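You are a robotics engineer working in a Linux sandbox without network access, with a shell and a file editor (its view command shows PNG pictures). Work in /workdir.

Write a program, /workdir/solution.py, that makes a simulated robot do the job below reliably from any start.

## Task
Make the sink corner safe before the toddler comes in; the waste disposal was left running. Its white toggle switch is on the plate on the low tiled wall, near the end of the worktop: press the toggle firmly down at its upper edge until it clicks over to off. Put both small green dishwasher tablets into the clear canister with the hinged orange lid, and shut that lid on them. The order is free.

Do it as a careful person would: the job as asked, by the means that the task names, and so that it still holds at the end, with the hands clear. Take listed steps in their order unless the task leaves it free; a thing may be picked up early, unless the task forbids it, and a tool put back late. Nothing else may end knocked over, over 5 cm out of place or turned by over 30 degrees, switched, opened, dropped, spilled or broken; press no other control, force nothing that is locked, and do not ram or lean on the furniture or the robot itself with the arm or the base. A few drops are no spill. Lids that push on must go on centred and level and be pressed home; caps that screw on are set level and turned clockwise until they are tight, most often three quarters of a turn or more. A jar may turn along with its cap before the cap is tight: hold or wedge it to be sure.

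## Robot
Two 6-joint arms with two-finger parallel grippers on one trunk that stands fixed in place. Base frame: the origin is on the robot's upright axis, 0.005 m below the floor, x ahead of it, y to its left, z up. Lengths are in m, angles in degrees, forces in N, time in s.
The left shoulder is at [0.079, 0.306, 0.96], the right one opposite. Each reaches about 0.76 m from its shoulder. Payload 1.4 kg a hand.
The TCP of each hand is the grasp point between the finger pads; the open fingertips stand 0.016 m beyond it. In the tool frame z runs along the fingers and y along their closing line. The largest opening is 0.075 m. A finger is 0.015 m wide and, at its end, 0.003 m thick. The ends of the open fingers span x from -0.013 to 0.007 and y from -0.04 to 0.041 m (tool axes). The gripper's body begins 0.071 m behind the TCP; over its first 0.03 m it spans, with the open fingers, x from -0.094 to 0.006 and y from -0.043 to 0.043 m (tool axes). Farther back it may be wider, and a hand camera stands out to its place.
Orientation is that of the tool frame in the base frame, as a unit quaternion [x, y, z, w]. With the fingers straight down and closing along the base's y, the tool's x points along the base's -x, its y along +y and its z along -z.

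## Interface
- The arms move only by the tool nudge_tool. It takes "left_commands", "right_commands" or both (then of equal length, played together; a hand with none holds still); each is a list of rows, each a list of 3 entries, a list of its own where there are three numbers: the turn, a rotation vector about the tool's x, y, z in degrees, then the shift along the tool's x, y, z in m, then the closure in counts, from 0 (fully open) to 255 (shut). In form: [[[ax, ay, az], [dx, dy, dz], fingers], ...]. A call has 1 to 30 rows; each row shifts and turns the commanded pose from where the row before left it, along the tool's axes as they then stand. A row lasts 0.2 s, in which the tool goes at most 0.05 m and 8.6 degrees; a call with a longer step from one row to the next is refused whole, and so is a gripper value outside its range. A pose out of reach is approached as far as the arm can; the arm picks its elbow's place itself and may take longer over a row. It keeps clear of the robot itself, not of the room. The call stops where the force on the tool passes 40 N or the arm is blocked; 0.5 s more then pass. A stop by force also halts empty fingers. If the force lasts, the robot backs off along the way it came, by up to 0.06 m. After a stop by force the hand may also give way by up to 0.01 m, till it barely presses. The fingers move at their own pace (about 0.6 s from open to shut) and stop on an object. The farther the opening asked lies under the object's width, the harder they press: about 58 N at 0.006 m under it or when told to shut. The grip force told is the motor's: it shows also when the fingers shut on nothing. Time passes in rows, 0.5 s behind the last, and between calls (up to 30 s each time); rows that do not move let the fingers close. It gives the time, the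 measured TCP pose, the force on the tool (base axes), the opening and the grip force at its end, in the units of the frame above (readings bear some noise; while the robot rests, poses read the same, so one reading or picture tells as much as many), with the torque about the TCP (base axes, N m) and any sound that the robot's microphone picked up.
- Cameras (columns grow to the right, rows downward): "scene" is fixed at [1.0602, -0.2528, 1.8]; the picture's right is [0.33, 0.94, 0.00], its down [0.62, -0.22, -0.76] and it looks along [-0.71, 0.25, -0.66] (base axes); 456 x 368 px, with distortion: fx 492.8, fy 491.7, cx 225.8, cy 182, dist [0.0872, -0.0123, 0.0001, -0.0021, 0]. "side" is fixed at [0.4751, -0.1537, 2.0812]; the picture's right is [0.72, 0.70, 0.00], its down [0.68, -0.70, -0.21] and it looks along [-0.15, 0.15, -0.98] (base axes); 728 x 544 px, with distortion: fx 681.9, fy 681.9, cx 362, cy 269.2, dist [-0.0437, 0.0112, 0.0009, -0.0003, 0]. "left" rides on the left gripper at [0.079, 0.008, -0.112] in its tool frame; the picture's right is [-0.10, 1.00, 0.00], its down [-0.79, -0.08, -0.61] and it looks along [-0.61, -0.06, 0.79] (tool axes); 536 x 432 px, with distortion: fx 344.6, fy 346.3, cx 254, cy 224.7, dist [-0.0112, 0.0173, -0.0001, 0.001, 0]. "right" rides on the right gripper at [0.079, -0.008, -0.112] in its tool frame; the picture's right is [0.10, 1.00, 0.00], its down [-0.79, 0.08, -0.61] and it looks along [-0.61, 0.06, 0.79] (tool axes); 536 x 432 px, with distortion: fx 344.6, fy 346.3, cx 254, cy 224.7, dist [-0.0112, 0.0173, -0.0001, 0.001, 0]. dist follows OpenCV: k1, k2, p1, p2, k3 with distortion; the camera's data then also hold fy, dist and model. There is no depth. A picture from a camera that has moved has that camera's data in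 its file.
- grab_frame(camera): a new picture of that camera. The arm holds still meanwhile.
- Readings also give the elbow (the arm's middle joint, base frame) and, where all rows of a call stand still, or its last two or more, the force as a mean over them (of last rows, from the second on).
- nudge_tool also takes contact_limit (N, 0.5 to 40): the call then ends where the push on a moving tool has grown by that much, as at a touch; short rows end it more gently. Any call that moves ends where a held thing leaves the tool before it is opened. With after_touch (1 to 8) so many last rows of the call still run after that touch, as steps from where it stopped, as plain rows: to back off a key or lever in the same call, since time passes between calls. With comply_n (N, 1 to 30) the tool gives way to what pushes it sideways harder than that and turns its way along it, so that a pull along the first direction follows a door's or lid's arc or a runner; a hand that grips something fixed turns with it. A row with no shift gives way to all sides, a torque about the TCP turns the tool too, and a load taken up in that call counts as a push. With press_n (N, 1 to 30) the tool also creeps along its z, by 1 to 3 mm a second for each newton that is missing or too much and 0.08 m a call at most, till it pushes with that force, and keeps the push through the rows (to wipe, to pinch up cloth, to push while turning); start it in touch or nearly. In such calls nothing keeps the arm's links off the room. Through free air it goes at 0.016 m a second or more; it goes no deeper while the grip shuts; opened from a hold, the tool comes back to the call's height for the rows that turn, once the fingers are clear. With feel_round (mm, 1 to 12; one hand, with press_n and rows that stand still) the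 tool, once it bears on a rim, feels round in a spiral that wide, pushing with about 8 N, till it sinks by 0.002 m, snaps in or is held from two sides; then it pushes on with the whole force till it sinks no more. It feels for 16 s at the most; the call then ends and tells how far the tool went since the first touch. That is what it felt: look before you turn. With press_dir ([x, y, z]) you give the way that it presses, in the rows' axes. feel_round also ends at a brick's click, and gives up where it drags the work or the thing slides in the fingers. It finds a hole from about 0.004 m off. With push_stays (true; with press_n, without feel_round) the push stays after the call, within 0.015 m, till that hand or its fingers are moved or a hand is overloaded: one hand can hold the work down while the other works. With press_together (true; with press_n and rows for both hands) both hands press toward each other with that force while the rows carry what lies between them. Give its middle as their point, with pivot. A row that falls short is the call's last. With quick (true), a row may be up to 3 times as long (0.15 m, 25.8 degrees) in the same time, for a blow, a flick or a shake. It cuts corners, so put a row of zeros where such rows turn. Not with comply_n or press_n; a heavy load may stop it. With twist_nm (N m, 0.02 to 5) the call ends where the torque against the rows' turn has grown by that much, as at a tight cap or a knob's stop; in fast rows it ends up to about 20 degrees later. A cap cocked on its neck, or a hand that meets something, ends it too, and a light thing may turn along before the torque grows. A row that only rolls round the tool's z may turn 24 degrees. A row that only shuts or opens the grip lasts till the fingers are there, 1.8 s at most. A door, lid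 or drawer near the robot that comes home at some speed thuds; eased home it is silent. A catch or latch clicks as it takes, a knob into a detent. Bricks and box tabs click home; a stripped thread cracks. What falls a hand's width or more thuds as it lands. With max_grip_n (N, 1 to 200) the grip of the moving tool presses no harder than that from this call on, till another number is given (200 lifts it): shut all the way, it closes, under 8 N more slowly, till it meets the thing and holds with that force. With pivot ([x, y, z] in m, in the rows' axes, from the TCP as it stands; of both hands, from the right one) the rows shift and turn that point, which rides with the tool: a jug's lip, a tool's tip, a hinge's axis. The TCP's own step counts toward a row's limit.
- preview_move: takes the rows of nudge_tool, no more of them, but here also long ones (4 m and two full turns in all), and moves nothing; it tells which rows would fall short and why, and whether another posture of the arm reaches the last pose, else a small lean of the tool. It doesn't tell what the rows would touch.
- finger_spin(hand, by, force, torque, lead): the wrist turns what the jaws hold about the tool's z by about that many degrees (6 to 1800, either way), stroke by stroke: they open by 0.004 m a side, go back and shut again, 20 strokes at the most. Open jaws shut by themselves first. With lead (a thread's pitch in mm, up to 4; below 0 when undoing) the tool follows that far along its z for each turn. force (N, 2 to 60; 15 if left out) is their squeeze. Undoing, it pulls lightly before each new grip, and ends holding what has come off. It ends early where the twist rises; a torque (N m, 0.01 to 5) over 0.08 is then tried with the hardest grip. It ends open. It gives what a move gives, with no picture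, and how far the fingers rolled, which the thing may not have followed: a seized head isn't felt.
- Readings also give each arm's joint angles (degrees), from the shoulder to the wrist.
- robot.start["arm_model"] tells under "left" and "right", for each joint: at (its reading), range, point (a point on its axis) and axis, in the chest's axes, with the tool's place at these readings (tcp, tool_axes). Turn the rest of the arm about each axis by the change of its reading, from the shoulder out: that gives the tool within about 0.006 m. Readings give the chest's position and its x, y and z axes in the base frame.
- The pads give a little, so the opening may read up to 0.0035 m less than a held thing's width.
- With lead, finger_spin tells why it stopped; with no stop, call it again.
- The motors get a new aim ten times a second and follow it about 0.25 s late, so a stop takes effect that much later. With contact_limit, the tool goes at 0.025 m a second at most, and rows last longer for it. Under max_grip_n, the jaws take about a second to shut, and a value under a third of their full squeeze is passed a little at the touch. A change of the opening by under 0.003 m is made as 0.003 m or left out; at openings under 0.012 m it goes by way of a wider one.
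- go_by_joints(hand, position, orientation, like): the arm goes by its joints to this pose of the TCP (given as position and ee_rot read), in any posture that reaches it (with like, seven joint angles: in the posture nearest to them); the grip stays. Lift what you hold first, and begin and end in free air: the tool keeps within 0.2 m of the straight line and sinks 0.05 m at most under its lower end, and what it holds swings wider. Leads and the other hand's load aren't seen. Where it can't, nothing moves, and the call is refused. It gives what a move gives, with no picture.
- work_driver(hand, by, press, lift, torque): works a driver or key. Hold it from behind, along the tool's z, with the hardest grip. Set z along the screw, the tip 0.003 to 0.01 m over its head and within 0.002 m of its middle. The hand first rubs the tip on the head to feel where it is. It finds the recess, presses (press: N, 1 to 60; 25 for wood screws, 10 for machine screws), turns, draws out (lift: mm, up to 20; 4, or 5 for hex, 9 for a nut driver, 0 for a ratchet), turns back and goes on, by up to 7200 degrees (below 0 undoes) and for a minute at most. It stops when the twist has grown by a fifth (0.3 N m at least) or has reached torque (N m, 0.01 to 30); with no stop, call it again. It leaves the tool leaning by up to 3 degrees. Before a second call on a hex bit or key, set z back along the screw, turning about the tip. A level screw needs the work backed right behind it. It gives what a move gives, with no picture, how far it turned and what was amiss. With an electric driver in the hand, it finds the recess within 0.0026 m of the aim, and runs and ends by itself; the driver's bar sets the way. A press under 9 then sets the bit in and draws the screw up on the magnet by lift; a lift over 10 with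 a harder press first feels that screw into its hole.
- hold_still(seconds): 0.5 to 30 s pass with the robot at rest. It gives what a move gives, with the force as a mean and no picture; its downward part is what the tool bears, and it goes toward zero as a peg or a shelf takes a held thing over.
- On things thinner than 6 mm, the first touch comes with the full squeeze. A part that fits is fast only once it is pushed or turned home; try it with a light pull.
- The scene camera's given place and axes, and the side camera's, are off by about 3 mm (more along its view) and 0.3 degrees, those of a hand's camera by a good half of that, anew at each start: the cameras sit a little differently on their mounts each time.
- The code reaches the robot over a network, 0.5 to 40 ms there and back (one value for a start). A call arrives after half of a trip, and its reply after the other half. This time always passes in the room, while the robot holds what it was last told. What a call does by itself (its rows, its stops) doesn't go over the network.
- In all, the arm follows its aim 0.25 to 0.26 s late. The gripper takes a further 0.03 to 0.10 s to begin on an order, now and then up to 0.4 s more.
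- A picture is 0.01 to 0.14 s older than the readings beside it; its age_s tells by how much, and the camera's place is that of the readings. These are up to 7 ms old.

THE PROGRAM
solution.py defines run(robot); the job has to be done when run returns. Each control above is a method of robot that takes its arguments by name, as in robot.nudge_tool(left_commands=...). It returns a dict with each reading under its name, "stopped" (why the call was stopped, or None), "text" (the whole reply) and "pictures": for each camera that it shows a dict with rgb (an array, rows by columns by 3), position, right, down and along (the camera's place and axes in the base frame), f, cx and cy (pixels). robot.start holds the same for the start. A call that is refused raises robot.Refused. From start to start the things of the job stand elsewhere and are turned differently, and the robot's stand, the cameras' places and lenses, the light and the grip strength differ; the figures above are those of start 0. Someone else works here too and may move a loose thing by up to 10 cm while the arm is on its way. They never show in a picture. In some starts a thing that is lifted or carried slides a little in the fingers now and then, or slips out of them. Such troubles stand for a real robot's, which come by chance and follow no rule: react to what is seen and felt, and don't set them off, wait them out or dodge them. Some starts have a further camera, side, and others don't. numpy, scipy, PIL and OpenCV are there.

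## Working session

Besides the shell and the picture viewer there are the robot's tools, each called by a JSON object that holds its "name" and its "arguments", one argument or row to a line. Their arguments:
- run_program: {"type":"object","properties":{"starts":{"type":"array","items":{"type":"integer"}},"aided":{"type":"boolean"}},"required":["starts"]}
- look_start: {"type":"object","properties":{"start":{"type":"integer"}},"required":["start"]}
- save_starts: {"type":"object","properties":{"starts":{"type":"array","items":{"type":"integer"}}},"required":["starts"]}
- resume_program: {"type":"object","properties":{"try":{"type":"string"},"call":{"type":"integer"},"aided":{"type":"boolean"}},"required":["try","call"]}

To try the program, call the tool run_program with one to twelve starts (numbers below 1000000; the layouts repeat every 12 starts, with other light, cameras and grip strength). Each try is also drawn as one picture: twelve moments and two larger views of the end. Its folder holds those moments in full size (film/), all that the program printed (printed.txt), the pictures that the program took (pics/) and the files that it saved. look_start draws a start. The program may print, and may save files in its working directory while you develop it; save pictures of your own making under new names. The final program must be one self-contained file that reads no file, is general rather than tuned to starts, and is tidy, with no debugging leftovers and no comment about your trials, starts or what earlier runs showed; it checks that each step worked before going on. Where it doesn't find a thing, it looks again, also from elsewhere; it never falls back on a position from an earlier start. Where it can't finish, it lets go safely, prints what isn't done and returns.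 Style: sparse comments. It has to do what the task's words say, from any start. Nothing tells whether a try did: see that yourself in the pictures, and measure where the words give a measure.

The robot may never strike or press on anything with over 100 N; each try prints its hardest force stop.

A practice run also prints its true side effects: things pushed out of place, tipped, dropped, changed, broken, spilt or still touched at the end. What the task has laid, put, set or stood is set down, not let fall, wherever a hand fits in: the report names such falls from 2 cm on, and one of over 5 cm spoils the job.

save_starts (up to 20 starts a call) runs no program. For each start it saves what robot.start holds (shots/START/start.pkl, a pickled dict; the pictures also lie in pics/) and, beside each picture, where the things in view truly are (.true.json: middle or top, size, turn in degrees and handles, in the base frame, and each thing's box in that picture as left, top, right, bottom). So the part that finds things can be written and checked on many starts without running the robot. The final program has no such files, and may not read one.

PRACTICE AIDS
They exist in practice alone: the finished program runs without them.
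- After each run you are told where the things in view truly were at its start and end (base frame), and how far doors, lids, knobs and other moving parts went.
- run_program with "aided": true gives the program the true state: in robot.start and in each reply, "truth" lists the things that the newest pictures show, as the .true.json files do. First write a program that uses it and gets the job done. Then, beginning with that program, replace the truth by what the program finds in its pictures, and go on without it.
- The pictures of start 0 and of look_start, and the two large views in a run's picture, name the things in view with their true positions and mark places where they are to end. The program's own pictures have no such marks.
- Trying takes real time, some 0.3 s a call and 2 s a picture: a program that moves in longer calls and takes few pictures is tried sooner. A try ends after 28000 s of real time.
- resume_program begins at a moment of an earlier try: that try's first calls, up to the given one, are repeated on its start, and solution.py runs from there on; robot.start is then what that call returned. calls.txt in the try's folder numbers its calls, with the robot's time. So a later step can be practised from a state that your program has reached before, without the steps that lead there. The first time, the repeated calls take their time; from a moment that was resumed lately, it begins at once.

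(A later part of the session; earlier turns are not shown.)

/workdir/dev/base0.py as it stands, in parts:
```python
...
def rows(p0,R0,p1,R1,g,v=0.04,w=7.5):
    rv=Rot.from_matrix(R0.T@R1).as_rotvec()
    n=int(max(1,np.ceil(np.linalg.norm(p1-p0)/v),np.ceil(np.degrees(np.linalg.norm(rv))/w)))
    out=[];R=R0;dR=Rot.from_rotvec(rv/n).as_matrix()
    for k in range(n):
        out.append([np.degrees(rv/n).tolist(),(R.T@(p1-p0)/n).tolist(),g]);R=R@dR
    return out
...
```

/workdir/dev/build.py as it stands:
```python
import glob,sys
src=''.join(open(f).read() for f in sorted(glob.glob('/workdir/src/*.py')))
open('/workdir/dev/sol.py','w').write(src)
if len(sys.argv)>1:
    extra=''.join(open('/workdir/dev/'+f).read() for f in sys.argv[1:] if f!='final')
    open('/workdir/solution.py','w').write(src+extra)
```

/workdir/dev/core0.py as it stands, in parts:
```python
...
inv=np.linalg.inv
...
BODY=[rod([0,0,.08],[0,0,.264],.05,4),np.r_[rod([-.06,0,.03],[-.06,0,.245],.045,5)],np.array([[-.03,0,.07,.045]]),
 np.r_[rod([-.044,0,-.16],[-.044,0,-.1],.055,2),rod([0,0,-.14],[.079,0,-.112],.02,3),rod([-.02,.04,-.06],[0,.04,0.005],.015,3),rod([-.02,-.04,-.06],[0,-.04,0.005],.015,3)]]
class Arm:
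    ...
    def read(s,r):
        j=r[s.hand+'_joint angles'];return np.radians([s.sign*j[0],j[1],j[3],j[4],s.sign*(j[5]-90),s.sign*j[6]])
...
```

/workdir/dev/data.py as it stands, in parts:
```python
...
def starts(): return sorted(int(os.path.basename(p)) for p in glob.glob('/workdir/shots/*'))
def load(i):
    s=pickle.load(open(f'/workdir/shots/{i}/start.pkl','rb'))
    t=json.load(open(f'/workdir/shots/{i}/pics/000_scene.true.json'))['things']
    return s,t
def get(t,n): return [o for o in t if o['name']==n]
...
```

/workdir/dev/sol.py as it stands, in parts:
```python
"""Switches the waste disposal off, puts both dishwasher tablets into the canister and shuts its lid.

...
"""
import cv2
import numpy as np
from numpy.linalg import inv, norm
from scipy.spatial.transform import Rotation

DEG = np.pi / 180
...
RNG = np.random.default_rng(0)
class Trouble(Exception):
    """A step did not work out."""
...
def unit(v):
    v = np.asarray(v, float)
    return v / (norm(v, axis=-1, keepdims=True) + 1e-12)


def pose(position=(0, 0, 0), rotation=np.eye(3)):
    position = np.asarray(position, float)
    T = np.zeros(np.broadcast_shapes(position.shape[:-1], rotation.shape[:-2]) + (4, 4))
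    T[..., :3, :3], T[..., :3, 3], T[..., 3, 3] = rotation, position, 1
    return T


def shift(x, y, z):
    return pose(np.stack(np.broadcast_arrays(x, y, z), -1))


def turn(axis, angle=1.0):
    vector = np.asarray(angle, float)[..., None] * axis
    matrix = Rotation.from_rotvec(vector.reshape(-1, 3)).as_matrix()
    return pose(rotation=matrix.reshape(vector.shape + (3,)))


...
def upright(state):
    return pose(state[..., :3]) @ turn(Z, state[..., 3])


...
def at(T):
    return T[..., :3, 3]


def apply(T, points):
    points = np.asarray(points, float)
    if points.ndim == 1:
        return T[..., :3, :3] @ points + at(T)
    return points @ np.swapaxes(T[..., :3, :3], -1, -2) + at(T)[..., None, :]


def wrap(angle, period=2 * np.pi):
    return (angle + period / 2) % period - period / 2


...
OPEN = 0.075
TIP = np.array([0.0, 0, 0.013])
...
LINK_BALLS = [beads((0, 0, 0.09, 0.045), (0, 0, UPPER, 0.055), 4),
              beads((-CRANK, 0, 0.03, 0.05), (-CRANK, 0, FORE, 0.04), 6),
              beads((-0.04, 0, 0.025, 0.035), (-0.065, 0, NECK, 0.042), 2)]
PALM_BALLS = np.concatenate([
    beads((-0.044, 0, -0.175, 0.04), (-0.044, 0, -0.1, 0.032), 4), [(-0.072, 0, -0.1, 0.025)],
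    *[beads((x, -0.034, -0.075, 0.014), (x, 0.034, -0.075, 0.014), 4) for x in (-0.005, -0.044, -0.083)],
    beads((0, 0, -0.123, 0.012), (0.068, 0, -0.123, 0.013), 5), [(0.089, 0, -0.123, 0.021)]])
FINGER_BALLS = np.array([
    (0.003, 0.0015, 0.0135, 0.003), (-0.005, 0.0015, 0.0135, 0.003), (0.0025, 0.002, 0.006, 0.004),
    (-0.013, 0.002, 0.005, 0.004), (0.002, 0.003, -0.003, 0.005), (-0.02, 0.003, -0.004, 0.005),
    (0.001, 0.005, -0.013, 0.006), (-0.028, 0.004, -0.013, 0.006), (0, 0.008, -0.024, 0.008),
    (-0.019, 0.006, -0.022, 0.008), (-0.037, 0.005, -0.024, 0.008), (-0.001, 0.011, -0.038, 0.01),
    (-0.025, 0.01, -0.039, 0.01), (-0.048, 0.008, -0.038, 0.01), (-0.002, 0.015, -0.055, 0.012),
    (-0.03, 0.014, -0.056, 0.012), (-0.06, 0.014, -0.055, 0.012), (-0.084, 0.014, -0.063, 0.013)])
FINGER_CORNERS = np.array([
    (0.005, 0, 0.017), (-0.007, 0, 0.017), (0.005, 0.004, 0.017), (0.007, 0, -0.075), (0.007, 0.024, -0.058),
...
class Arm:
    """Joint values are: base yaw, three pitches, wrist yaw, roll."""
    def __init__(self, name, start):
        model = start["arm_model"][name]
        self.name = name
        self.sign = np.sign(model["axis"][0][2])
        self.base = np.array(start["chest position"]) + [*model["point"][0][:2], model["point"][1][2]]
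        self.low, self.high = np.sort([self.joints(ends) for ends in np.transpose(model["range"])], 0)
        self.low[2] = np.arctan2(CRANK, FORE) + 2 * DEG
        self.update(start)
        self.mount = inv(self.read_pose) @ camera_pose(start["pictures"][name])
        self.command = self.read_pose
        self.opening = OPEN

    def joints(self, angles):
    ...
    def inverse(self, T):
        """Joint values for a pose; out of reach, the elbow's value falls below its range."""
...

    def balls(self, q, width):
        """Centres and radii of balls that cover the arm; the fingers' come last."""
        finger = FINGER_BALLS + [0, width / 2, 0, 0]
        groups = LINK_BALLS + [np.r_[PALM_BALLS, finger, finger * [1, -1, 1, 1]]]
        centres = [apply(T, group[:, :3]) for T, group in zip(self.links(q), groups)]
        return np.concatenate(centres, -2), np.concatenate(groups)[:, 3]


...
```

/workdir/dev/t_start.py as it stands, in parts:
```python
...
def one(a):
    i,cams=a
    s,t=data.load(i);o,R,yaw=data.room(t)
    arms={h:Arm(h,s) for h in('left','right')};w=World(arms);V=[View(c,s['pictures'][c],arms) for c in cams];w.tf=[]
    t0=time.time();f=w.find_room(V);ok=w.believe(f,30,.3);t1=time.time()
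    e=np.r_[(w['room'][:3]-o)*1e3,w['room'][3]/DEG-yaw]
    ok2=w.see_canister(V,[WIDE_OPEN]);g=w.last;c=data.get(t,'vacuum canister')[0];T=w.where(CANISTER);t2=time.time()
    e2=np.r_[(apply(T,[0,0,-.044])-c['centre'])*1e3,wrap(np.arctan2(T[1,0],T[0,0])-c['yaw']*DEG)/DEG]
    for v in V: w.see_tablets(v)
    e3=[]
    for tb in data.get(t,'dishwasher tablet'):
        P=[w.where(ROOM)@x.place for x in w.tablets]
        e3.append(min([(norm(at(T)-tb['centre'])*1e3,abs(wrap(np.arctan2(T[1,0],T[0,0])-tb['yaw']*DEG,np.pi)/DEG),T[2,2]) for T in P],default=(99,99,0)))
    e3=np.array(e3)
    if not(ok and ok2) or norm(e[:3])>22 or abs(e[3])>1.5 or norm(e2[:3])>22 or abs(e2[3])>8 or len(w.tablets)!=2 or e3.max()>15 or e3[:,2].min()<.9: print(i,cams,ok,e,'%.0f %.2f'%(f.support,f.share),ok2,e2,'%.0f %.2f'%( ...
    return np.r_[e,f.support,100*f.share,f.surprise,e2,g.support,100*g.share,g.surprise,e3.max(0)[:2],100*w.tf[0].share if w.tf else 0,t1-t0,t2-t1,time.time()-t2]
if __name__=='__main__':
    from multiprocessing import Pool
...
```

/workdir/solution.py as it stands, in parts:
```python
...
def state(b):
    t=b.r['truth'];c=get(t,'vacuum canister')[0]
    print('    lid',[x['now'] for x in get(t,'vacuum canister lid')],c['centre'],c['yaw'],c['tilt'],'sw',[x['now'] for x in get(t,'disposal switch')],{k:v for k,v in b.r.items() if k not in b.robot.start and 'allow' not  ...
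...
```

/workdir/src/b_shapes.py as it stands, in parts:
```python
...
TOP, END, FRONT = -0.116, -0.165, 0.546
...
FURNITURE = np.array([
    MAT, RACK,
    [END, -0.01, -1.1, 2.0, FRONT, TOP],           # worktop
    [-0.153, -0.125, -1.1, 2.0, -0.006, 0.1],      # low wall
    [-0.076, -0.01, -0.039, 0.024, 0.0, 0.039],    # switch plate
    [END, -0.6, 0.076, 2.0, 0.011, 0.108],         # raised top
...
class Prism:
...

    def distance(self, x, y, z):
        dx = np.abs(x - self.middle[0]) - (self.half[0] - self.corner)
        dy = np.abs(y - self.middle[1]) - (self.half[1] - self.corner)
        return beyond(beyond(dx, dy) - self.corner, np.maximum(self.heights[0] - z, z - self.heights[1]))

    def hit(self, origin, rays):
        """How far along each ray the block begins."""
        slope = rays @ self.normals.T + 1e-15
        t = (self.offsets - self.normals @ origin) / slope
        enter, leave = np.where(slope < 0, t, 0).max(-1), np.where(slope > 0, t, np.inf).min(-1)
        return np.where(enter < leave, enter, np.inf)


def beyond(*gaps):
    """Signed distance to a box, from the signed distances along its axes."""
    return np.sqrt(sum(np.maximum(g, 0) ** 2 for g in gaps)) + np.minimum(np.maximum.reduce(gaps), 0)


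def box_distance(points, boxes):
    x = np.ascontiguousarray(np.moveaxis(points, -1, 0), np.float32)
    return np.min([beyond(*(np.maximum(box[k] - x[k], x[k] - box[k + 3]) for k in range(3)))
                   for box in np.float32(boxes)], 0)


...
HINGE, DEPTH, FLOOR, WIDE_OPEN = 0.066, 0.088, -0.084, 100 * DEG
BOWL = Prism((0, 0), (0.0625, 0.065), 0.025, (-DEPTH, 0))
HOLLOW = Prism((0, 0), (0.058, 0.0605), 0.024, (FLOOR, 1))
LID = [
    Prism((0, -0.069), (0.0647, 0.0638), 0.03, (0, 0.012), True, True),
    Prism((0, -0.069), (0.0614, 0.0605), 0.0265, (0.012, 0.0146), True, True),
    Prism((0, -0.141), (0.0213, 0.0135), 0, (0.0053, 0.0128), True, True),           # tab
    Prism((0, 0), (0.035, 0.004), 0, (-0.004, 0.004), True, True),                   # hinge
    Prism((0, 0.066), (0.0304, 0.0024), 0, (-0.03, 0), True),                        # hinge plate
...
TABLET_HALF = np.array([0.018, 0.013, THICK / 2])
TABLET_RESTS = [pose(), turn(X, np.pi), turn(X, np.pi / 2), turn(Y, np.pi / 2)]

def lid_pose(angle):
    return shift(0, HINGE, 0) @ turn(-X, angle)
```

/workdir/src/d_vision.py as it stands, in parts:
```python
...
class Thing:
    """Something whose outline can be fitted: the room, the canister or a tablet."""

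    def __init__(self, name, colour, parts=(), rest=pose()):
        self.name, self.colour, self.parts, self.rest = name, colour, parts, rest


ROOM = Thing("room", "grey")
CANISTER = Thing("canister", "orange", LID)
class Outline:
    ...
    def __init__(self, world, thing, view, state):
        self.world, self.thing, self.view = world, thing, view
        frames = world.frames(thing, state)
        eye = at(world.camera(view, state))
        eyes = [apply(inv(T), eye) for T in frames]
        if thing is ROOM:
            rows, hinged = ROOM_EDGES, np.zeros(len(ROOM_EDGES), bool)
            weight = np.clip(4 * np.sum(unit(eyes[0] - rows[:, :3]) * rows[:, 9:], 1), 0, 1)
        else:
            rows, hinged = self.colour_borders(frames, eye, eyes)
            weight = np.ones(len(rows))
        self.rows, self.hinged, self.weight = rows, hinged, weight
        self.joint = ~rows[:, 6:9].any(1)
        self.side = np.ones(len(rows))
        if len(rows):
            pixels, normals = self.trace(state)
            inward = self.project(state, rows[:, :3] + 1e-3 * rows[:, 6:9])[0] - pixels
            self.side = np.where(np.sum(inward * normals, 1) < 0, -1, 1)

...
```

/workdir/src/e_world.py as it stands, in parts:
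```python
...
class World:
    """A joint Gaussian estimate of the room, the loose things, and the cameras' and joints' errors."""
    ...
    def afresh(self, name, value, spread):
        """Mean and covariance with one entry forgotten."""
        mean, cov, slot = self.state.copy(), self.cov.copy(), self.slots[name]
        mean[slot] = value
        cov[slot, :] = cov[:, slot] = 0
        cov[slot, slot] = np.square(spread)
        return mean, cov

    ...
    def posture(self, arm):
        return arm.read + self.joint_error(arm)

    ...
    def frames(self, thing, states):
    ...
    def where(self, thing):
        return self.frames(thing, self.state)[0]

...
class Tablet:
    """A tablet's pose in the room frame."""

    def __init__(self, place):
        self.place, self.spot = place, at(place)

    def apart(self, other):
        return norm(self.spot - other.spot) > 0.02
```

View /workdir/pics/a.png

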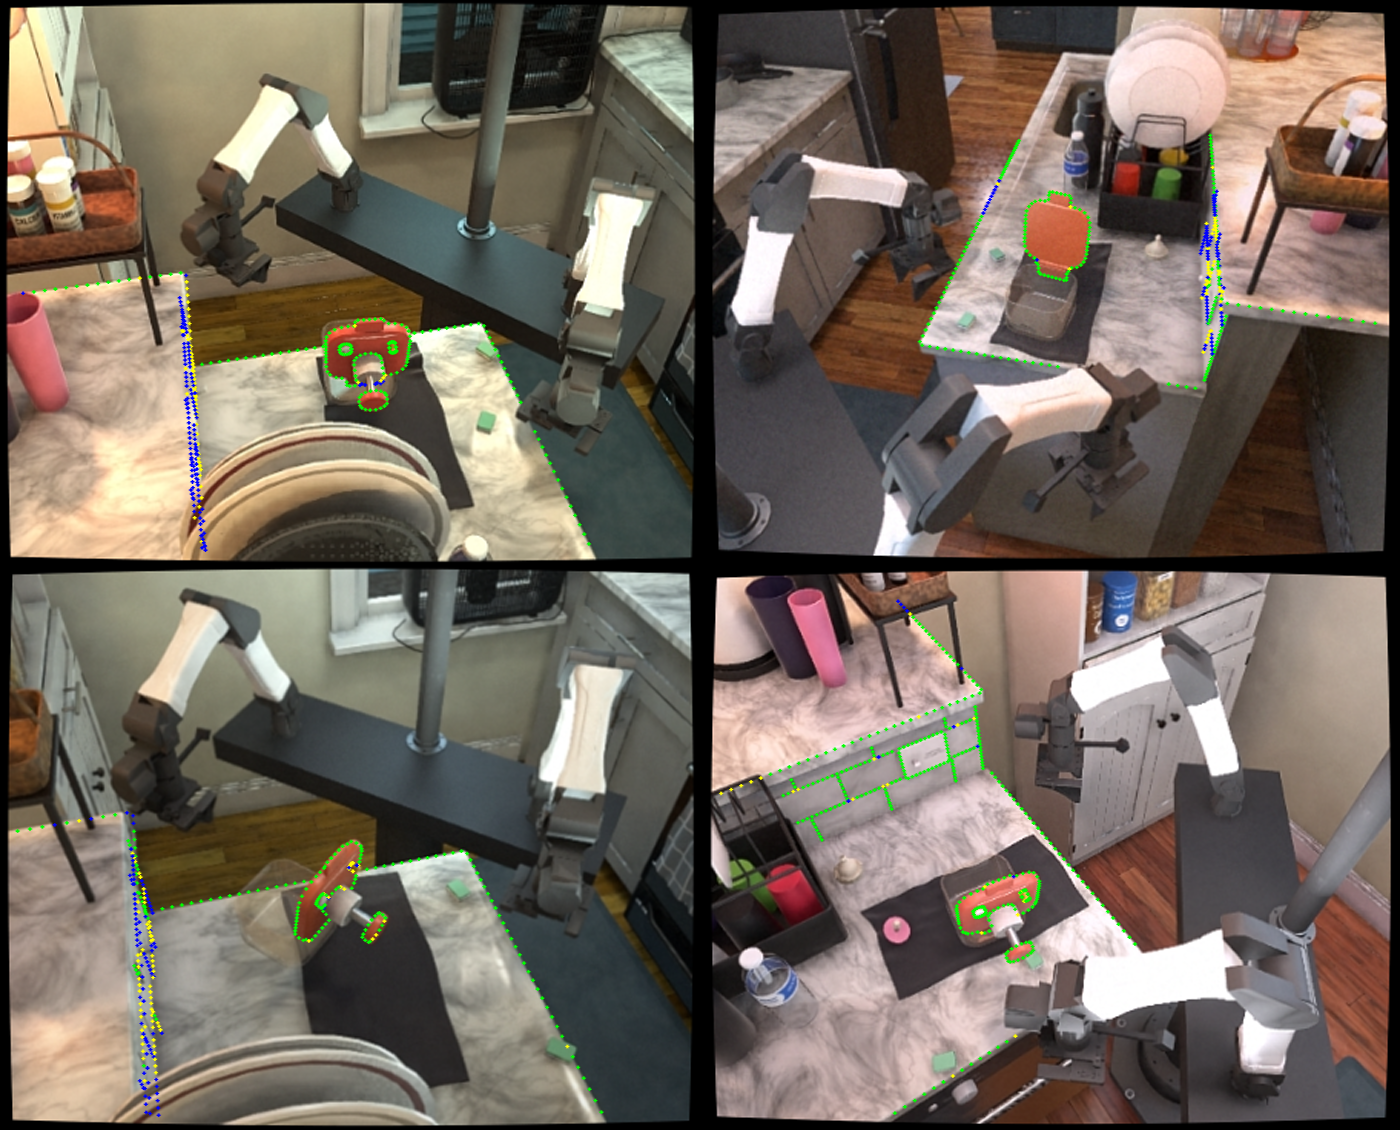

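```bash
cd /workdir && python3 - <<'E'
p='src/d_vision.py';s=open(p).read()
s=s.replace("np.clip(4 * np.sum(unit(eyes[0] - rows[:, :3]) * rows[:, 9:], 1), 0, 1)","np.clip(6 * np.sum(unit(eyes[0] - rows[:, :3]) * rows[:, 9:], 1) - 1, 0, 1)")
open(p,'w').write(s)
p='src/c_arm.py';s=open(p).read()
s=s.replace('''        self.command = self.read_pose
        self.opening = OPEN
''','''        self.command, self.opening = self.read_pose, OPEN
        self.held = None
''')
s=s.replace('''        """Centres and radii of balls that cover the arm; the fingers' come last."""
        finger = FINGER_BALLS + [0, width / 2, 0, 0]
        groups = LINK_BALLS + [np.r_[PALM_BALLS, finger, finger * [1, -1, 1, 1]]]
''','''        """Centres and radii of balls that cover the arm, its fingers and a held tablet."""
        finger = FINGER_BALLS + [0, width / 2, 0, 0]
        hand = np.r_[PALM_BALLS, finger, finger * [1, -1, 1, 1]]
        if self.held is not None:
            hand = np.r_[hand, np.c_[apply(self.held, TABLET_CORNERS), np.zeros(8)]]
        groups = LINK_BALLS + [hand]
''')
s=s.replace('''    def balls(self''','''    def slack(self, q):
        return np.minimum(q - self.low, self.high - q).min(-1)

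    def aimed(self, point, angles, local=TIP):
        """The pose with a point of the tool at the given point; pitch, yaw and roll count from the arm's plane."""
        x, y, _ = np.moveaxis(point - self.base, -1, 0)
        return (pose(point) @ turn(Z, np.arctan2(y, x)) @ turn(Y, angles[..., 0]) @ turn(X, angles[..., 1])
                @ turn(Z, angles[..., 2]) @ pose(-local))

    def balls(self''')
s=s.replace('''FINGER_CORNERS = ''','''BODY = slice(0, sum(map(len, LINK_BALLS)) + len(PALM_BALLS))
FINGERS = slice(BODY.stop, BODY.stop + 2 * len(FINGER_BALLS))
FINGER_CORNERS = ''',1)
open(p,'w').write(s)
p='src/b_shapes.py';s=open(p).read()
s=s.replace('''TABLET_RESTS =''','''TABLET_CORNERS = TABLET_HALF * [(x, y, z) for x in (-1, 1) for y in (-1, 1) for z in (-1, 1)]
TABLET_RESTS =''')
open(p,'w').write(s)
E
cat > src/f_space.py <<'E'


# ---------------------------------------------------------------- free space

TRUNK = [[-0.06, -0.42, 0.84, 0.175, 0.42, 0.9], [-0.07, -0.03, 0.9, 0, 0.03, 1.7], [-0.1, -0.1, 0, 0.1, 0.1, 0.9]]


def coordinates(frame, points):
    local = apply(inv(frame), points)
    return np.ascontiguousarray(np.moveaxis(local, -1, 0), np.float32)


class Gaps:
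    """How far each ball of an arm stays from the things around it, for any array of postures."""

    def __init__(self, world, arm, q, width):
        self.world, self.arm = world, arm
        self.centres, radii = arm.balls(q, width)
        self.radii = np.float32(radii)
        self.in_room = apply(inv(world.where(ROOM)), self.centres)

    def furniture(self):
        return box_distance(self.in_room, FURNITURE) - self.radii

    def robot(self):
        other, = (arm for arm in self.world.arms.values() if arm is not self.arm)
        centres, radii = other.balls(self.world.posture(other), other.width)
        mine = self.centres[..., 1::2, :]
        apart = cdist(mine.reshape(-1, 3), centres[::3]) - radii[::3] - 0.02
        nearest = np.minimum(apart.min(1).reshape(mine.shape[:-1]), box_distance(mine, TRUNK))
        return nearest - self.radii[1::2]

    def bowl(self, floor=True):
        x, y, z = coordinates(self.world.where(CANISTER), self.centres)
        return np.maximum(BOWL.distance(x, y, z), -HOLLOW.distance(x, y, z * floor)) - self.radii

    def lid(self):
        local = coordinates(self.world.frames(CANISTER, self.world.state)[1], self.centres)
        return np.min([part.distance(*local) for part in LID if part.hinged], 0) - self.radii

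    def tablets(self, but=None):
        gaps = [box_distance(apply(inv(tablet.place), self.in_room), [np.r_[-TABLET_HALF, TABLET_HALF]])
                for tablet in self.world.tablets if but is None or tablet.apart(but)]
        return np.min(gaps + [np.ones(self.centres.shape[:-1])], 0) - self.radii

    def least(self):
        gaps = [self.furniture(), self.robot(), self.bowl(), self.lid(), self.tablets()]
        if self.arm.held is not None:
            x, y, z = np.moveaxis(self.in_room[..., -8:, :].mean(-2, keepdims=True), -1, 0)
            gaps += [x - END + 0.03, FRONT - y + 0.03, TOP + 0.36 - z]
        return np.concatenate(gaps, -1).min(-1)


class Route:
    """A way through joint space that keeps a margin, which may shrink toward ends that lie closer."""
    WEIGHTS = np.array([1, 1, 0.8, 0.5, 0.4, 0.2])

    def __init__(self, world, arm, goal, width):
        self.clearance = lambda q: Gaps(world, arm, q, width).least()
        self.arm, self.ends = arm, np.array([np.clip(world.posture(arm), arm.low, arm.high), goal])
        self.end_gaps = self.clearance(self.ends)

    def find(self):
        for self.margin, tries in ((0.045, 200), (0.028, 300), (0.015, 500), (0.007, 1000)):
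            path = list(self.ends) if self.free(*self.ends) else self.explore(tries)
            if path:
                return self.shorten(path)
        raise Trouble(f"no free way for the {self.arm.name} arm")

    def free(self, a, b):
        q = np.linspace(a, b, int(np.abs(b - a) @ self.WEIGHTS / 0.03) + 2)
        away = np.abs(q[:, None] - self.ends) @ self.WEIGHTS
        needed = np.minimum(self.margin, (self.end_gaps - 0.004 + 1.5 * self.margin * away).min(1))
        return (self.clearance(q) >= needed).all()

    def explore(self, tries):
        trees = [[[end]] for end in self.ends]

        def nearest(tree, q):
            return min(tree, key=lambda path: np.abs(path[-1] - q) @ self.WEIGHTS)

        for k in range(tries):
            grown, other = trees[k % 2], trees[1 - k % 2]
            around = self.ends[0] + RNG.random() * (self.ends[1] - self.ends[0])
            aim = np.clip(RNG.normal(around, RNG.uniform(0.1, 0.9)), self.arm.low + 0.05, self.arm.high - 0.05)
            path = nearest(grown, aim)
            step = aim - path[-1]
            q = path[-1] + step * min(1, RNG.uniform(0.15, 0.7) / np.abs(step).max())
            if self.free(path[-1], q):
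                grown.append(path + [q])
                rest = nearest(other, q)
                if self.free(q, rest[-1]):
                    return (grown[-1] + rest[::-1])[::-1 if k % 2 else 1]
        return None

    def shorten(self, path):
        for _ in range(60):
            i, j = np.sort(RNG.integers(0, len(path) - 1, 2))
            a, b = (path[k] + (path[k + 1] - path[k]) * np.clip(RNG.uniform(-0.3, 1.3), 0, 1) for k in (i, j))
            if i < j and self.free(a, b):
                path = path[:i + 1] + [a, b] + path[j + 1:]
        return np.array(path)
E
cat > src/g_moves.py <<'E'


# ---------------------------------------------------------------- manoeuvres

ANY_AIM = [(0.8, 3.6), (-1.4, 1.4), (-2.0, 2.0)]
PINCH = np.array([-0.002, 0, 0.009])
HANDLE = np.array([0, 0.016, 0.0095])


def strain(value, easy, limit):
    """0 where all values of a candidate are easy, 1 where the worst is at its limit."""
    return np.maximum((easy - value) / (easy - limit), 0).reshape(len(value), -1).max(1)


def line(T, way, count):
    """Poses that lead from T + way to T."""
    return pose(np.linspace(1, 0, count)[:, None] * way[:, None]) @ T[:, None]


def leaning(yaw, tilt, dip):
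    """Fingers down, turned about the vertical, tilted about their closing line, and that line dipped."""
    return turn(Z, yaw) @ turn(X, dip) @ turn(Y, np.pi - tilt)


class Manoeuvre:
    """A short row of tool poses with free parameters, which are chosen to strain no limit."""
    width = 0.0

    def __init__(self, world, arm, ranges):
        self.world, self.arm = world, arm
        low, high = np.transpose(ranges)
        x = RNG.uniform(low, high, (6000, len(low)))
        cost = self.costs(x)
        for _ in range(16):
            order = np.argsort(cost)[:40]
            x, cost = x[order], cost[order]
            a, b, c = RNG.integers(len(x), size=(3, 120))
            scale = RNG.random((120, 1)) ** 2
            trial = x[a // 2] + scale * (x[b] - x[c] + RNG.normal(0, 0.08, (120, len(low))) * (high - low))
            trial = np.clip(np.where(RNG.random(trial.shape) < 0.15, x[b], trial), low, high)
            x, cost = np.r_[x, trial], np.r_[cost, self.costs(trial)]
        self.choice, self.cost = x[[cost.argmin()]], cost.min()

    def costs(self, x):
        T = self.poses(*x.T)
        q = self.arm.inverse(T)
        slack = self.arm.slack(q).min(1)
        cost = 1e6 - slack
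        k = np.flatnonzero(slack > 0)[:600]
        if len(k):
            gaps = Gaps(self.world, self.arm, q[k], self.width)
            strains = np.array([strain(slack[k], 0.2, 0), strain(gaps.robot(), 0.03, 0),
                                *self.strains(T[k], gaps, *x[k].T)])
            cost[k] = np.sum(strains ** 2 + 50 * np.maximum(strains - 1, 0), 0)
        return cost

    @property
    def possible(self):
        return self.costs(self.choice)[0] < 8

    @property
    def path(self):
        """The chosen poses, by the newest estimate of the world."""
        return self.poses(*self.choice.T)[0]

    def sight_strain(self, T, target):
        eye = at(T @ self.arm.mount)
        local = coordinates(self.world.frames(CANISTER, self.world.state)[1], np.linspace(eye, target, 14, axis=1))
        return strain(np.min([part.distance(*local) for part in LID if part.hinged], 0), 0.025, -0.01)


class Look(Manoeuvre):
    """Points the hand's camera at a target, from about the given direction and distance."""

    def __init__(self, world, arm, target, direction, distance):
        self.target, self.direction, self.distance = target, unit(direction), distance
        self.width = arm.width if arm.held is not None else OPEN
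        super().__init__(world, arm, ANY_AIM + [(0.9 * distance, 0.65)])

    def poses(self, pitch, yaw, roll, distance):
        local = apply(self.arm.mount, distance[:, None] * unit([0, -0.24, 1]))
        return self.arm.aimed(self.target, np.c_[pitch, yaw, roll], local)[:, None]

    def strains(self, T, gaps, pitch, yaw, roll, distance):
        direction = unit(at(T @ self.arm.mount) - self.target)
        return [strain(gaps.least(), 0.065, 0.02), strain(norm(direction - self.direction, axis=-1), 0, 1.3),
                strain(distance, self.distance, 0.8), strain(np.abs(np.c_[yaw, roll]), 0, 5),
                self.sight_strain(T[:, 0], self.target)]


class Flick(Manoeuvre):
    """Brings the shut fingertips over the toggle and down through its handle."""

    def __init__(self, world, arm):
        super().__init__(world, arm, ANY_AIM + [(0, 0.012)])

    def poses(self, pitch, yaw, roll, overlap):
        handle = apply(self.world.where(ROOM), HANDLE)
        T = self.arm.aimed(handle, np.c_[pitch, yaw, roll], TIP - overlap[:, None] * Z)
        above = shift(0, 0, 0.022) @ T
        return np.stack([above @ shift(0, 0, -0.05), above, T, shift(0, 0, -0.03) @ T], 1)

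    def strains(self, T, gaps, pitch, yaw, roll, overlap):
        furniture = gaps.furniture()
        return [strain(furniture[..., BODY], 0.03, 0.008), strain(furniture[..., FINGERS], 0.007, 0.002),
                strain(np.minimum(gaps.bowl(), gaps.lid()), 0.04, 0.01), strain(overlap, 0.007, -0.003),
                strain(-T[:, 0, 2, 2], 0.45, -0.5), strain(-T[:, 0, 2, 2], 0.6, 1.2)]


class Grasp(Manoeuvre):
    """Lowers the open fingers round a tablet."""
    width = 0.056

    def __init__(self, world, arm, tablet):
        self.tablet = tablet
        super().__init__(world, arm, [(-4, 4), (-0.5, 1.45), (-0.2, 0.2), (-0.008, 0.008), (-0.8, 1.1)])

    def poses(self, yaw, tilt, dip, along, approach):
        room, place = self.world.where(ROOM), self.tablet.place
        T = pose(self.tablet.spot) @ turn(Z, self.tablet.yaw + yaw) @ shift(along, 0, 0)
        way = 0.065 * (T @ turn(-Y, approach))[:, :3, 2]
        T = T @ leaning(0, tilt, dip) @ pose(-PINCH)
        tips = [(x, y, 0.016) for x in (-0.006, 0.004) for y in (-self.width / 2, self.width / 2)]
        T[:, 2, 3] += apply(place, TABLET_CORNERS)[:, 2].min() + 0.002 - apply(T, tips)[..., 2].min(1)
        return room @ line(T, way, 4)

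    def strains(self, T, gaps, yaw, tilt, dip, along, approach):
        target = self.world.where(ROOM) @ self.tablet.place
        breadth = 2 * np.abs(T[:, 0, :3, 1] @ target[:3, :3]) @ TABLET_HALF
        furniture = gaps.furniture()
        return [strain(furniture[..., BODY], 0.02, 0.003), strain(furniture[..., FINGERS], -0.001, -0.006),
                strain(np.minimum(gaps.bowl(), gaps.lid()), 0.02, 0.002),
                strain(gaps.tablets(but=self.tablet), 0.008, -0.004), strain(breadth, 0.026, 0.062),
                strain(np.abs(wrap(yaw, np.pi / 2)), 0, 0.5), strain(np.abs(dip), 0, 0.25),
                strain(np.abs(along), 0, 0.012), strain(np.abs(tilt - 0.45), 0, 1.6),
                strain(np.abs(approach - tilt), 0, 1.5), self.sight_strain(T[:, 0], at(target))]


class Deposit(Manoeuvre):
    """Lowers the held tablet to the canister's floor."""

    def __init__(self, world, arm):
        self.width = 2 * np.abs(arm.held[1, :3]) @ TABLET_HALF + 0.012
        super().__init__(world, arm, [(1.9, 3.6), *ANY_AIM[1:], (-0.04, 0.04), (-0.04, 0.04), (0.002, 0.014),
                                      (-0.7, 0.7), (-0.7, 0.7)])

    def poses(self, pitch, yaw, roll, x, y, height, slant_x, slant_y):
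        floor = apply(self.world.where(CANISTER), np.c_[x, y, FLOOR + height])
        T = self.arm.aimed(floor, np.c_[pitch, yaw, roll], at(self.arm.held))
        T[:, 2, 3] += floor[:, 2] - apply(T @ self.arm.held, TABLET_CORNERS)[..., 2].min(1)
        return line(T, 0.115 * at(shift(slant_x, slant_y, 1)), 7)

    def strains(self, T, gaps, pitch, yaw, roll, x, y, height, slant_x, slant_y):
        lean = np.arccos(np.clip(T[:, -1, 2, :3] @ self.arm.held_up, -1, 1))
        return [strain(gaps.bowl(floor=False), 0.018, 0.002), strain(gaps.lid(), 0.025, 0.002),
                strain(gaps.furniture()[..., BODY], 0.03, 0.008), strain(gaps.tablets(), 0.01, -0.008),
                strain(lean, 0, 1.1), strain(height, 0.002, 0.02), strain(np.hypot(slant_x, slant_y), 0, 3)]


class Swing(Manoeuvre):
    """Leads the shut fingertips round the hinge, behind the lid, clear of the pump that follows it."""

    def __init__(self, world, arm):
        super().__init__(world, arm, 2 * ANY_AIM + [(-0.058, 0.058), (0.06, 0.15), (0.5, 0.9)])

    def poses(self, *values):
        x, radius, last = (v[:, None] for v in values[6:])
        first = self.world.lid_angle
        share = np.linspace(0, 1, 7)
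        angle = (first + 0.04 / radius) * (1 - share) + (last * first / WIDE_OPEN + 0.016 / radius) * share
        tip = at(self.world.where(CANISTER) @ lid_pose(angle) @ shift(x, -radius, 0))
        aims = np.linspace(np.transpose(values[:3]), np.transpose(values[3:6]), len(share), axis=1)
        return self.arm.aimed(tip, aims)

    def strains(self, T, gaps, *values):
        across, radius, last = values[6:]
        hinge = self.world.where(CANISTER) @ lid_pose(0)
        x, y, z = coordinates(hinge, gaps.centres)
        _, tip_y, tip_z = coordinates(hinge, apply(T, TIP))
        reach = np.hypot(y, z)
        behind = reach * wrap(np.arctan2(z, -y) - np.arctan2(tip_z, -tip_y)[..., None])
        outline = np.minimum(LID[0].outline(x, -reach), LID[2].outline(x, -reach))
        swept = beyond(outline, behind) - gaps.radii
        pump = np.minimum(beyond(np.abs(x) - 0.022, reach - 0.119),
                          beyond(np.abs(x) - 0.045, np.abs(reach - 0.101) - 0.01)) - gaps.radii
        overlap = -np.minimum(LID[0].outline(across, -radius), np.maximum(np.abs(across) - 0.021, radius - 0.154))
        swivel = np.abs(np.subtract(values[:3], values[3:6])).T
        return [strain(gaps.furniture(), 0.03, 0.008), strain(gaps.bowl(), 0.025, 0.006),
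                strain(gaps.lid()[:, 0], 0.018, 0.005), strain(swept[..., BODY], 0.015, -0.002),
                strain(swept[..., FINGERS], -0.008, -0.025), strain(pump, 0.012, -0.002),
                strain(overlap, 0.018, 0.004), strain(last, 0.6, 1), strain(swivel, 0, 4)]


class Press(Manoeuvre):
    """Sets the shut fingertips on the lid's front, between its buttons."""

    def __init__(self, world, arm):
        super().__init__(world, arm, [(1.7, 3.6), *ANY_AIM[1:], (-0.055, 0.055), (0.06, 0.122)])

    def poses(self, pitch, yaw, roll, x, radius):
        lid = self.world.where(CANISTER) @ lid_pose(np.linspace(self.world.lid_angle, 0, 4))
        tip = at(lid @ shift(x[:, None], -radius[:, None], np.array([0.05, 0.03, 0.02, 0.017])))
        return self.arm.aimed(tip, np.c_[pitch, yaw, roll][:, None])

    def strains(self, T, gaps, pitch, yaw, roll, x, radius):
        lid = self.world.where(CANISTER) @ lid_pose(np.linspace(self.world.lid_angle, 0, 4))
        local = coordinates(lid, gaps.centres)
        controls = np.min([part.distance(*local) for part in LID[5:]], 0) - gaps.radii
        return [strain(gaps.furniture(), 0.03, 0.008), strain(controls, 0.018, 0.005),
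                strain((LID[0].distance(*local) - gaps.radii)[..., BODY], 0.025, 0.006),
                strain(-LID[1].outline(x, -radius), 0.013, 0.003), strain(radius, 0.11, 0),
                strain(-T[:, 0, 2, 2], 0.8, 0)]
E
python3 - <<'E'
p='/workdir/src/b_shapes.py';s=open(p).read()
a=s.index('    def distance(self');b=s.index('    def hit(')
s=s[:a]+'''    def outline(self, x, y):
        dx = np.abs(x - self.middle[0]) - (self.half[0] - self.corner)
        dy = np.abs(y - self.middle[1]) - (self.half[1] - self.corner)
        return beyond(dx, dy) - self.corner

    def distance(self, x, y, z):
        return beyond(self.outline(x, y), np.maximum(self.heights[0] - z, z - self.heights[1]))

'''+s[b:]
s=s.replace("np.minimum(np.maximum.reduce(gaps), 0)","np.minimum(reduce(np.maximum, gaps), 0)")
open(p,'w').write(s)
p='/workdir/src/a_head.py';s=open(p).read()
s=s.replace("import cv2\n","from functools import reduce\n\nimport cv2\n").replace("from scipy.spatial.transform","from scipy.spatial.distance import cdist\nfrom scipy.spatial.transform")
open(p,'w').write(s)
p='/workdir/src/e_world.py';s=open(p).read()
s=s.replace('''    def __init__(self, place):
        self.place, self.spot = place, at(place)
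''','''    def __init__(self, place):
        self.place, self.spot = place, at(place)
        level = place[:3, np.abs(place[2, :2]).argmin()]
        self.yaw = np.arctan2(level[1], level[0])
''')
open(p,'w').write(s)
E
cd /workdir; python3 dev/build.py
cat > dev/t_plan.py <<'E'
from sol import *
import data,time,sys
np.set_printoptions(precision=2,suppress=True,linewidth=200)
HOME=np.array([0,-35,125,30,0,0])*DEG
def truth_world(i):
    s,t=data.load(i);o,R,yaw=data.room(t);c=data.get(t,'vacuum canister')[0]
    arms={h:Arm(h,s) for h in('left','right')};w=World(arms)
    w.state,w.cov=w.afresh('room',np.r_[o,yaw*DEG],[.0005,.0005,.0005,.004])
    w.state,w.cov=w.afresh('canister',np.r_[R.T@(np.array(c['centre'])+[0,0,.044]-o),(c['yaw']-yaw)*DEG,0,0,WIDE_OPEN],[.001,.001,.0005,.007,.015,.015,.003]);w.canister_seen=True
    w.tablets=[Tablet(upright(np.r_[R.T@(x['centre']-o),(x['yaw']-yaw)*DEG])) for x in data.get(t,'dishwasher tablet')]
    return w
def one(i):
    w=truth_world(i);A=list(w.arms.values());t0=time.time();out='%6d'%i
    for a in A:
        r=Route(w,a,HOME,OPEN);p=r.find();out+=' route %2d %2d'%(r.end_gaps[0]*1e3,r.margin*1e3);a.read=HOME
    f=lambda m:'%5.1f'%min(99,m.cost)
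    out+=' | flick'+''.join(f(Flick(w,a)) for a in A)
    for t in w.tablets:
        out+=' | tab'
        for a in A:
            g=Grasp(w,a,t);out+=f(g)
            if g.possible:
                T=g.path[-1];a.held=inv(T)@w.where(ROOM)@t.place;a.held_up=T[2,:3];out+='>'+f(Deposit(w,a));a.held=None
            else: out+=' '*6
    out+=' | swing'+''.join(f(Swing(w,a)) for a in A)
    w.state[w.slots['canister'][6]]=0
    out+=' | press'+''.join(f(Press(w,a)) for a in A)
    return out+' %.0fs'%(time.time()-t0)
if __name__=='__main__':
    from multiprocessing import Pool
    for o in Pool(2).imap(one,data.starts()[int(sys.argv[1]):int(sys.argv[2])]): print(o,flush=True)
E
export OMP_NUM_THREADS=1 OPENBLAS_NUM_THREADS=1; cd dev && time python3 t_plan.py 0 24
```

```text
     0 route 71 45 route -1 28 | flick  0.0  0.0 | tab  0.1>  1.2 99.0       | tab  0.0>  0.5 99.0       | swing  0.0  0.0 | press  0.1  0.0 5s
     1 route 38 45 route 49 45 | flick 99.0  0.0 | tab  0.0>  0.7 99.0       | tab  0.0>  0.7  0.1>  0.9 | swing  0.4  1.0 | press  0.0  0.0 4s
     2 route 14 45 route 143 45 | flick 99.0  0.2 | tab  0.0> 20.7 99.0       | tab  0.8> 19.9 38.4       | swing  0.0  0.1 | press  0.1  0.1 3s
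     3 route 22 45 route 24 45 | flick  0.6  0.0 | tab  0.2>  0.7 99.0       | tab  0.1>  0.8  0.2>  0.4 | swing  0.0  0.3 | press  0.0  0.0 4s
     4 route 45 45 route  9 45 | flick 99.0  0.0 | tab  0.2>  0.6 99.0       | tab  0.0>  0.7  0.3>  0.5 | swing  0.0  0.2 | press  0.0  0.0 4s
     5 route 22 45 route 11 45 | flick 17.9  0.6 | tab  0.0> 20.7 99.0       | tab  0.0> 20.7  1.4>  0.9 | swing  0.0  0.0 | press  0.1  0.1 4s
     6 route 13 45 route 143 45 | flick 66.2  1.1 | tab  0.0>  0.5 99.0       | tab  0.0>  0.6 99.0       | swing  0.0  0.0 | press  0.1  0.3 3s
     7 route 144 45 route 12 45 | flick 99.0  0.0 | tab 99.0        2.1>  1.0 | tab  0.2> 35.6  0.1>  0.7 | swing 99.0  0.0 | press  0.7  0.0 3s
     8 route  8 45 route 14 15 | flick  0.2  0.0 | tab  0.4>  0.7 99.0       | tab  0.0>  0.4  0.1>  0.9 | swing  0.0  1.2 | press  0.0  0.0 6s
     9 route 10 45 route 102 45 | flick 99.0  0.2 | tab  0.1> 12.0 99.0       | tab  0.1> 14.4  0.0> 20.1 | swing  0.0  0.0 | press  0.1  0.0 4s
    10 route 104 45 route 36 45 | flick  1.6  0.8 | tab  0.1>  0.4 99.0       | tab  0.0>  0.4 99.0       | swing  1.2  0.7 | press  0.0  0.0 3s
    11 route 34 45 route 143 45 | flick 99.0  0.5 | tab  0.0>  0.4 99.0       | tab  0.0>  0.4  0.8> 13.8 | swing  0.0  0.0 | press  0.1  0.1 4s
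    12 route 75 45 route  1 28 | flick  0.0  0.0 | tab  0.1>  0.7 99.0       | tab  0.0>  0.4 99.0       | swing  0.0  0.0 | press  0.1  0.0 4s
    13 route 29 45 route 143 45 | flick 69.2  0.3 | tab  0.0>  0.4 51.4       | tab  0.0>  0.4  0.1>  0.5 | swing  0.0 10.6 | press  0.0  0.0 4s
    14 route 17 45 route 55 45 | flick 99.0  0.0 | tab  0.0>  0.8 99.0       | tab  0.7> 19.9  3.1>  9.6 | swing  0.0  0.0 | press  0.1  0.0 4s
    15 route 16 45 route 16 45 | flick  0.8  0.0 | tab  0.2>  0.8 99.0       | tab  0.0>  0.4  0.1>  0.4 | swing  0.0  0.8 | press  0.0  0.0 4s
    16 route 13 45 route 118 45 | flick 99.0  0.1 | tab  0.1>  0.7 99.0       | tab  0.0>  0.6  0.1>  2.0 | swing  0.0  4.4 | press  0.0  0.0 4s
    17 route 26 45 route 17 45 | flick 19.4  0.5 | tab  0.0> 20.6 99.0       | tab  0.0> 21.1  1.3>  0.8 | swing  0.0  0.0 | press  0.1  0.1 4s
    18 route 16 45 route 75 45 | flick 27.6  0.2 | tab  0.0>  0.4 99.0       | tab  0.0>  0.4  0.9> 22.1 | swing  0.0  0.0 | press  0.1  0.1 4s
    19 route 132 45 route 127 45 | flick  0.6 99.0 | tab  0.0>  0.4 99.0       | tab  0.1>  0.7 99.0       | swing  0.5  0.2 | press  0.0  0.2 3s
    20 route  9 45 route 14 15 | flick  0.1  0.0 | tab  0.3>  0.8 99.0       | tab  0.0>  0.4  0.1>  0.7 | swing  0.0  0.9 | press  0.0  0.0 6s
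    21 route  4 45 route 143 45 | flick 58.9  0.6 | tab  0.1> 13.3 99.0       | tab  0.0>  0.5  0.2>  1.3 | swing  0.0  0.1 | press  0.1  0.0 4s
    22 route 106 45 route 37 45 | flick  1.6  0.9 | tab  0.1>  0.4 99.0       | tab  0.0>  0.4 99.0       | swing  1.1  0.8 | press  0.0  0.0 4s
    23 route 25 45 route 38 45 | flick 99.0  0.0 | tab  1.4> 13.0 99.0       | tab  0.0> 22.0 10.4       | swing  0.1  0.0 | press  0.1  0.1 4s
real	0m50.050s
user	1m34.822s
sys	0m2.464s
```

```bash
cd /workdir && cat > dev/t_p2.py <<'E'
from t_plan import *
def why(m):
    x=m.choice;T=m.poses(*x.T);q=m.arm.inverse(T);g=Gaps(m.world,m.arm,q,m.width)
    return np.array([strain(m.arm.slack(q).min(1),.2,0),strain(g.robot(),.03,0),*m.strains(T,g,*x.T)]).ravel()
if __name__=='__main__':
  for i in (2,5,9,11,23):
    w=truth_world(i);A=list(w.arms.values())
    for a in A:a.read=HOME
    for a in A:
      for t in w.tablets:
        g=Grasp(w,a,t)
        if not g.possible: continue
        T=g.path[-1];a.held=inv(T)@w.where(ROOM)@t.place;a.held_up=T[2,:3]
        for k in range(2):
            d=Deposit(w,a);print(i,a.name,'%.2f'%norm((at(w.where(CANISTER))-a.base)[:2]),g.choice[0,:3],'%.1f'%d.cost,d.choice[0,:6],why(d))
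        a.held=None
E
export OMP_NUM_THREADS=1 OPENBLAS_NUM_THREADS=1; cd dev && time python3 t_p2.py
```

```text
2 left 0.57 [-0.    0.53 -0.  ] 0.9 [ 2.47 -0.37 -0.62  0.03 -0.02  0.01] [0.   0.   0.69 0.46 0.   0.   0.22 0.31 0.24]
2 left 0.57 [-0.    0.53 -0.  ] 0.9 [ 2.35 -0.43 -0.6   0.03 -0.02  0.01] [0.   0.   0.7  0.29 0.05 0.   0.33 0.47 0.13]
2 left 0.57 [ 3.27  1.38 -0.01] 17.2 [ 2.54  0.07  0.12 -0.04 -0.04  0.  ] [0.   0.   1.3  0.23 0.   0.   0.71 0.15 0.22]
2 left 0.57 [ 3.27  1.38 -0.01] 20.0 [ 2.49 -0.22  0.58 -0.04 -0.    0.01] [0.   0.   1.35 0.   0.   0.   0.91 0.29 0.15]
5 left 0.63 [-0.03  0.77 -0.02] 20.5 [ 2.16  0.22 -0.66  0.04 -0.03  0.01] [0.   0.   1.36 0.01 0.   0.   0.58 0.41 0.18]
5 left 0.63 [-0.03  0.77 -0.02] 20.6 [ 2.28  0.3  -0.76  0.04 -0.02  0.01] [0.   0.   1.36 0.11 0.   0.   0.66 0.54 0.28]
5 left 0.63 [ 0.    0.47 -0.  ] 20.6 [ 2.31  0.25 -0.73  0.04 -0.01  0.01] [0.   0.   1.36 0.25 0.   0.   0.61 0.32 0.21]
5 left 0.63 [ 0.    0.47 -0.  ] 20.9 [ 2.22  0.25 -0.63  0.04 -0.04  0.01] [0.   0.   1.36 0.   0.   0.   0.62 0.65 0.24]
5 right 0.53 [0.13 0.89 0.2 ] 1.5 [ 2.46 -0.37 -0.37  0.03 -0.02  0.01] [0.   0.   0.9  0.43 0.   0.   0.19 0.66 0.22]
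5 right 0.53 [0.13 0.89 0.2 ] 18.8 [ 2.32 -0.42  0.37 -0.04 -0.01  0.01] [0.   0.   1.32 0.   0.71 0.   0.34 0.67 0.1 ]
9 left 0.61 [-1.57  0.44 -0.  ] 13.5 [ 2.41  0.14  0.42 -0.04 -0.04  0.01] [0.   0.   1.23 0.   0.   0.   0.31 0.44 0.21]
9 left 0.61 [-1.57  0.44 -0.  ] 18.4 [ 2.39 -0.15  0.99 -0.04  0.    0.01] [0.   0.   1.32 0.   0.   0.   0.62 0.57 0.22]
9 left 0.61 [1.57 0.46 0.  ] 13.9 [ 2.59  0.27  0.86 -0.04 -0.02  0.01] [0.   0.   1.23 0.93 0.   0.   0.25 0.28 0.25]
9 left 0.61 [1.57 0.46 0.  ] 12.9 [ 2.45  0.29  0.6  -0.04 -0.04  0.01] [0.   0.   1.22 0.19 0.   0.   0.29 0.64 0.22]
9 right 0.57 [-3.14  0.64  0.  ] 0.9 [ 2.48 -0.52 -0.69  0.02  0.02  0.01] [0.   0.   0.86 0.   0.   0.   0.18 0.22 0.19]
9 right 0.57 [-3.14  0.64  0.  ] 0.6 [2.4  0.28 0.5  0.03 0.01 0.01] [0.01 0.   0.59 0.42 0.   0.   0.17 0.19 0.13]
11 left 0.55 [ 3.14  0.46 -0.  ] 0.5 [ 2.57  0.16  0.33 -0.02 -0.    0.01] [0.   0.   0.51 0.35 0.   0.   0.12 0.18 0.17]
11 left 0.55 [ 3.14  0.46 -0.  ] 0.5 [ 2.46  0.01  0.19 -0.02 -0.01  0.  ] [0.   0.   0.4  0.48 0.   0.   0.22 0.1  0.09]
11 left 0.55 [-3.14  0.61 -0.  ] 0.5 [ 2.6   0.34  0.29 -0.02  0.01  0.  ] [0.   0.   0.59 0.33 0.   0.   0.11 0.12 0.2 ]
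11 left 0.55 [-3.14  0.61 -0.  ] 0.5 [ 2.52  0.01  0.27 -0.02 -0.01  0.01] [0.   0.   0.43 0.46 0.   0.   0.14 0.23 0.15]
11 right 0.58 [3.45 0.76 0.09] 14.4 [ 2.3   0.44 -0.19  0.04 -0.04  0.01] [0.27 0.   1.25 0.08 0.   0.   0.48 0.42 0.21]
11 right 0.58 [3.45 0.76 0.09] 15.7 [ 2.35  0.41 -0.26  0.04 -0.03  0.01] [0.   0.   1.27 0.53 0.   0.   0.5  0.34 0.23]
23 left 0.58 [3.28 1.45 0.1 ] 13.8 [ 2.46  0.14  0.04  0.04 -0.04  0.01] [0.   0.   1.23 0.24 0.   0.   0.71 0.24 0.28]
23 left 0.58 [3.28 1.45 0.1 ] 14.0 [ 2.37  0.2   0.12  0.04 -0.04  0.01] [0.   0.   1.24 0.15 0.   0.   0.62 0.31 0.21]
23 left 0.58 [-3.15  0.62 -0.01] 21.4 [ 2.34  0.39 -0.75  0.03 -0.03  0.01] [0.   0.   1.38 0.15 0.   0.   0.69 0.34 0.14]
23 left 0.58 [-3.15  0.62 -0.01] 20.4 [ 2.49  0.42 -0.77  0.04 -0.01  0.01] [0.   0.   1.35 0.06 0.   0.   0.7  0.53 0.29]
real	0m16.874s
user	0m15.996s
sys	0m0.736s
```

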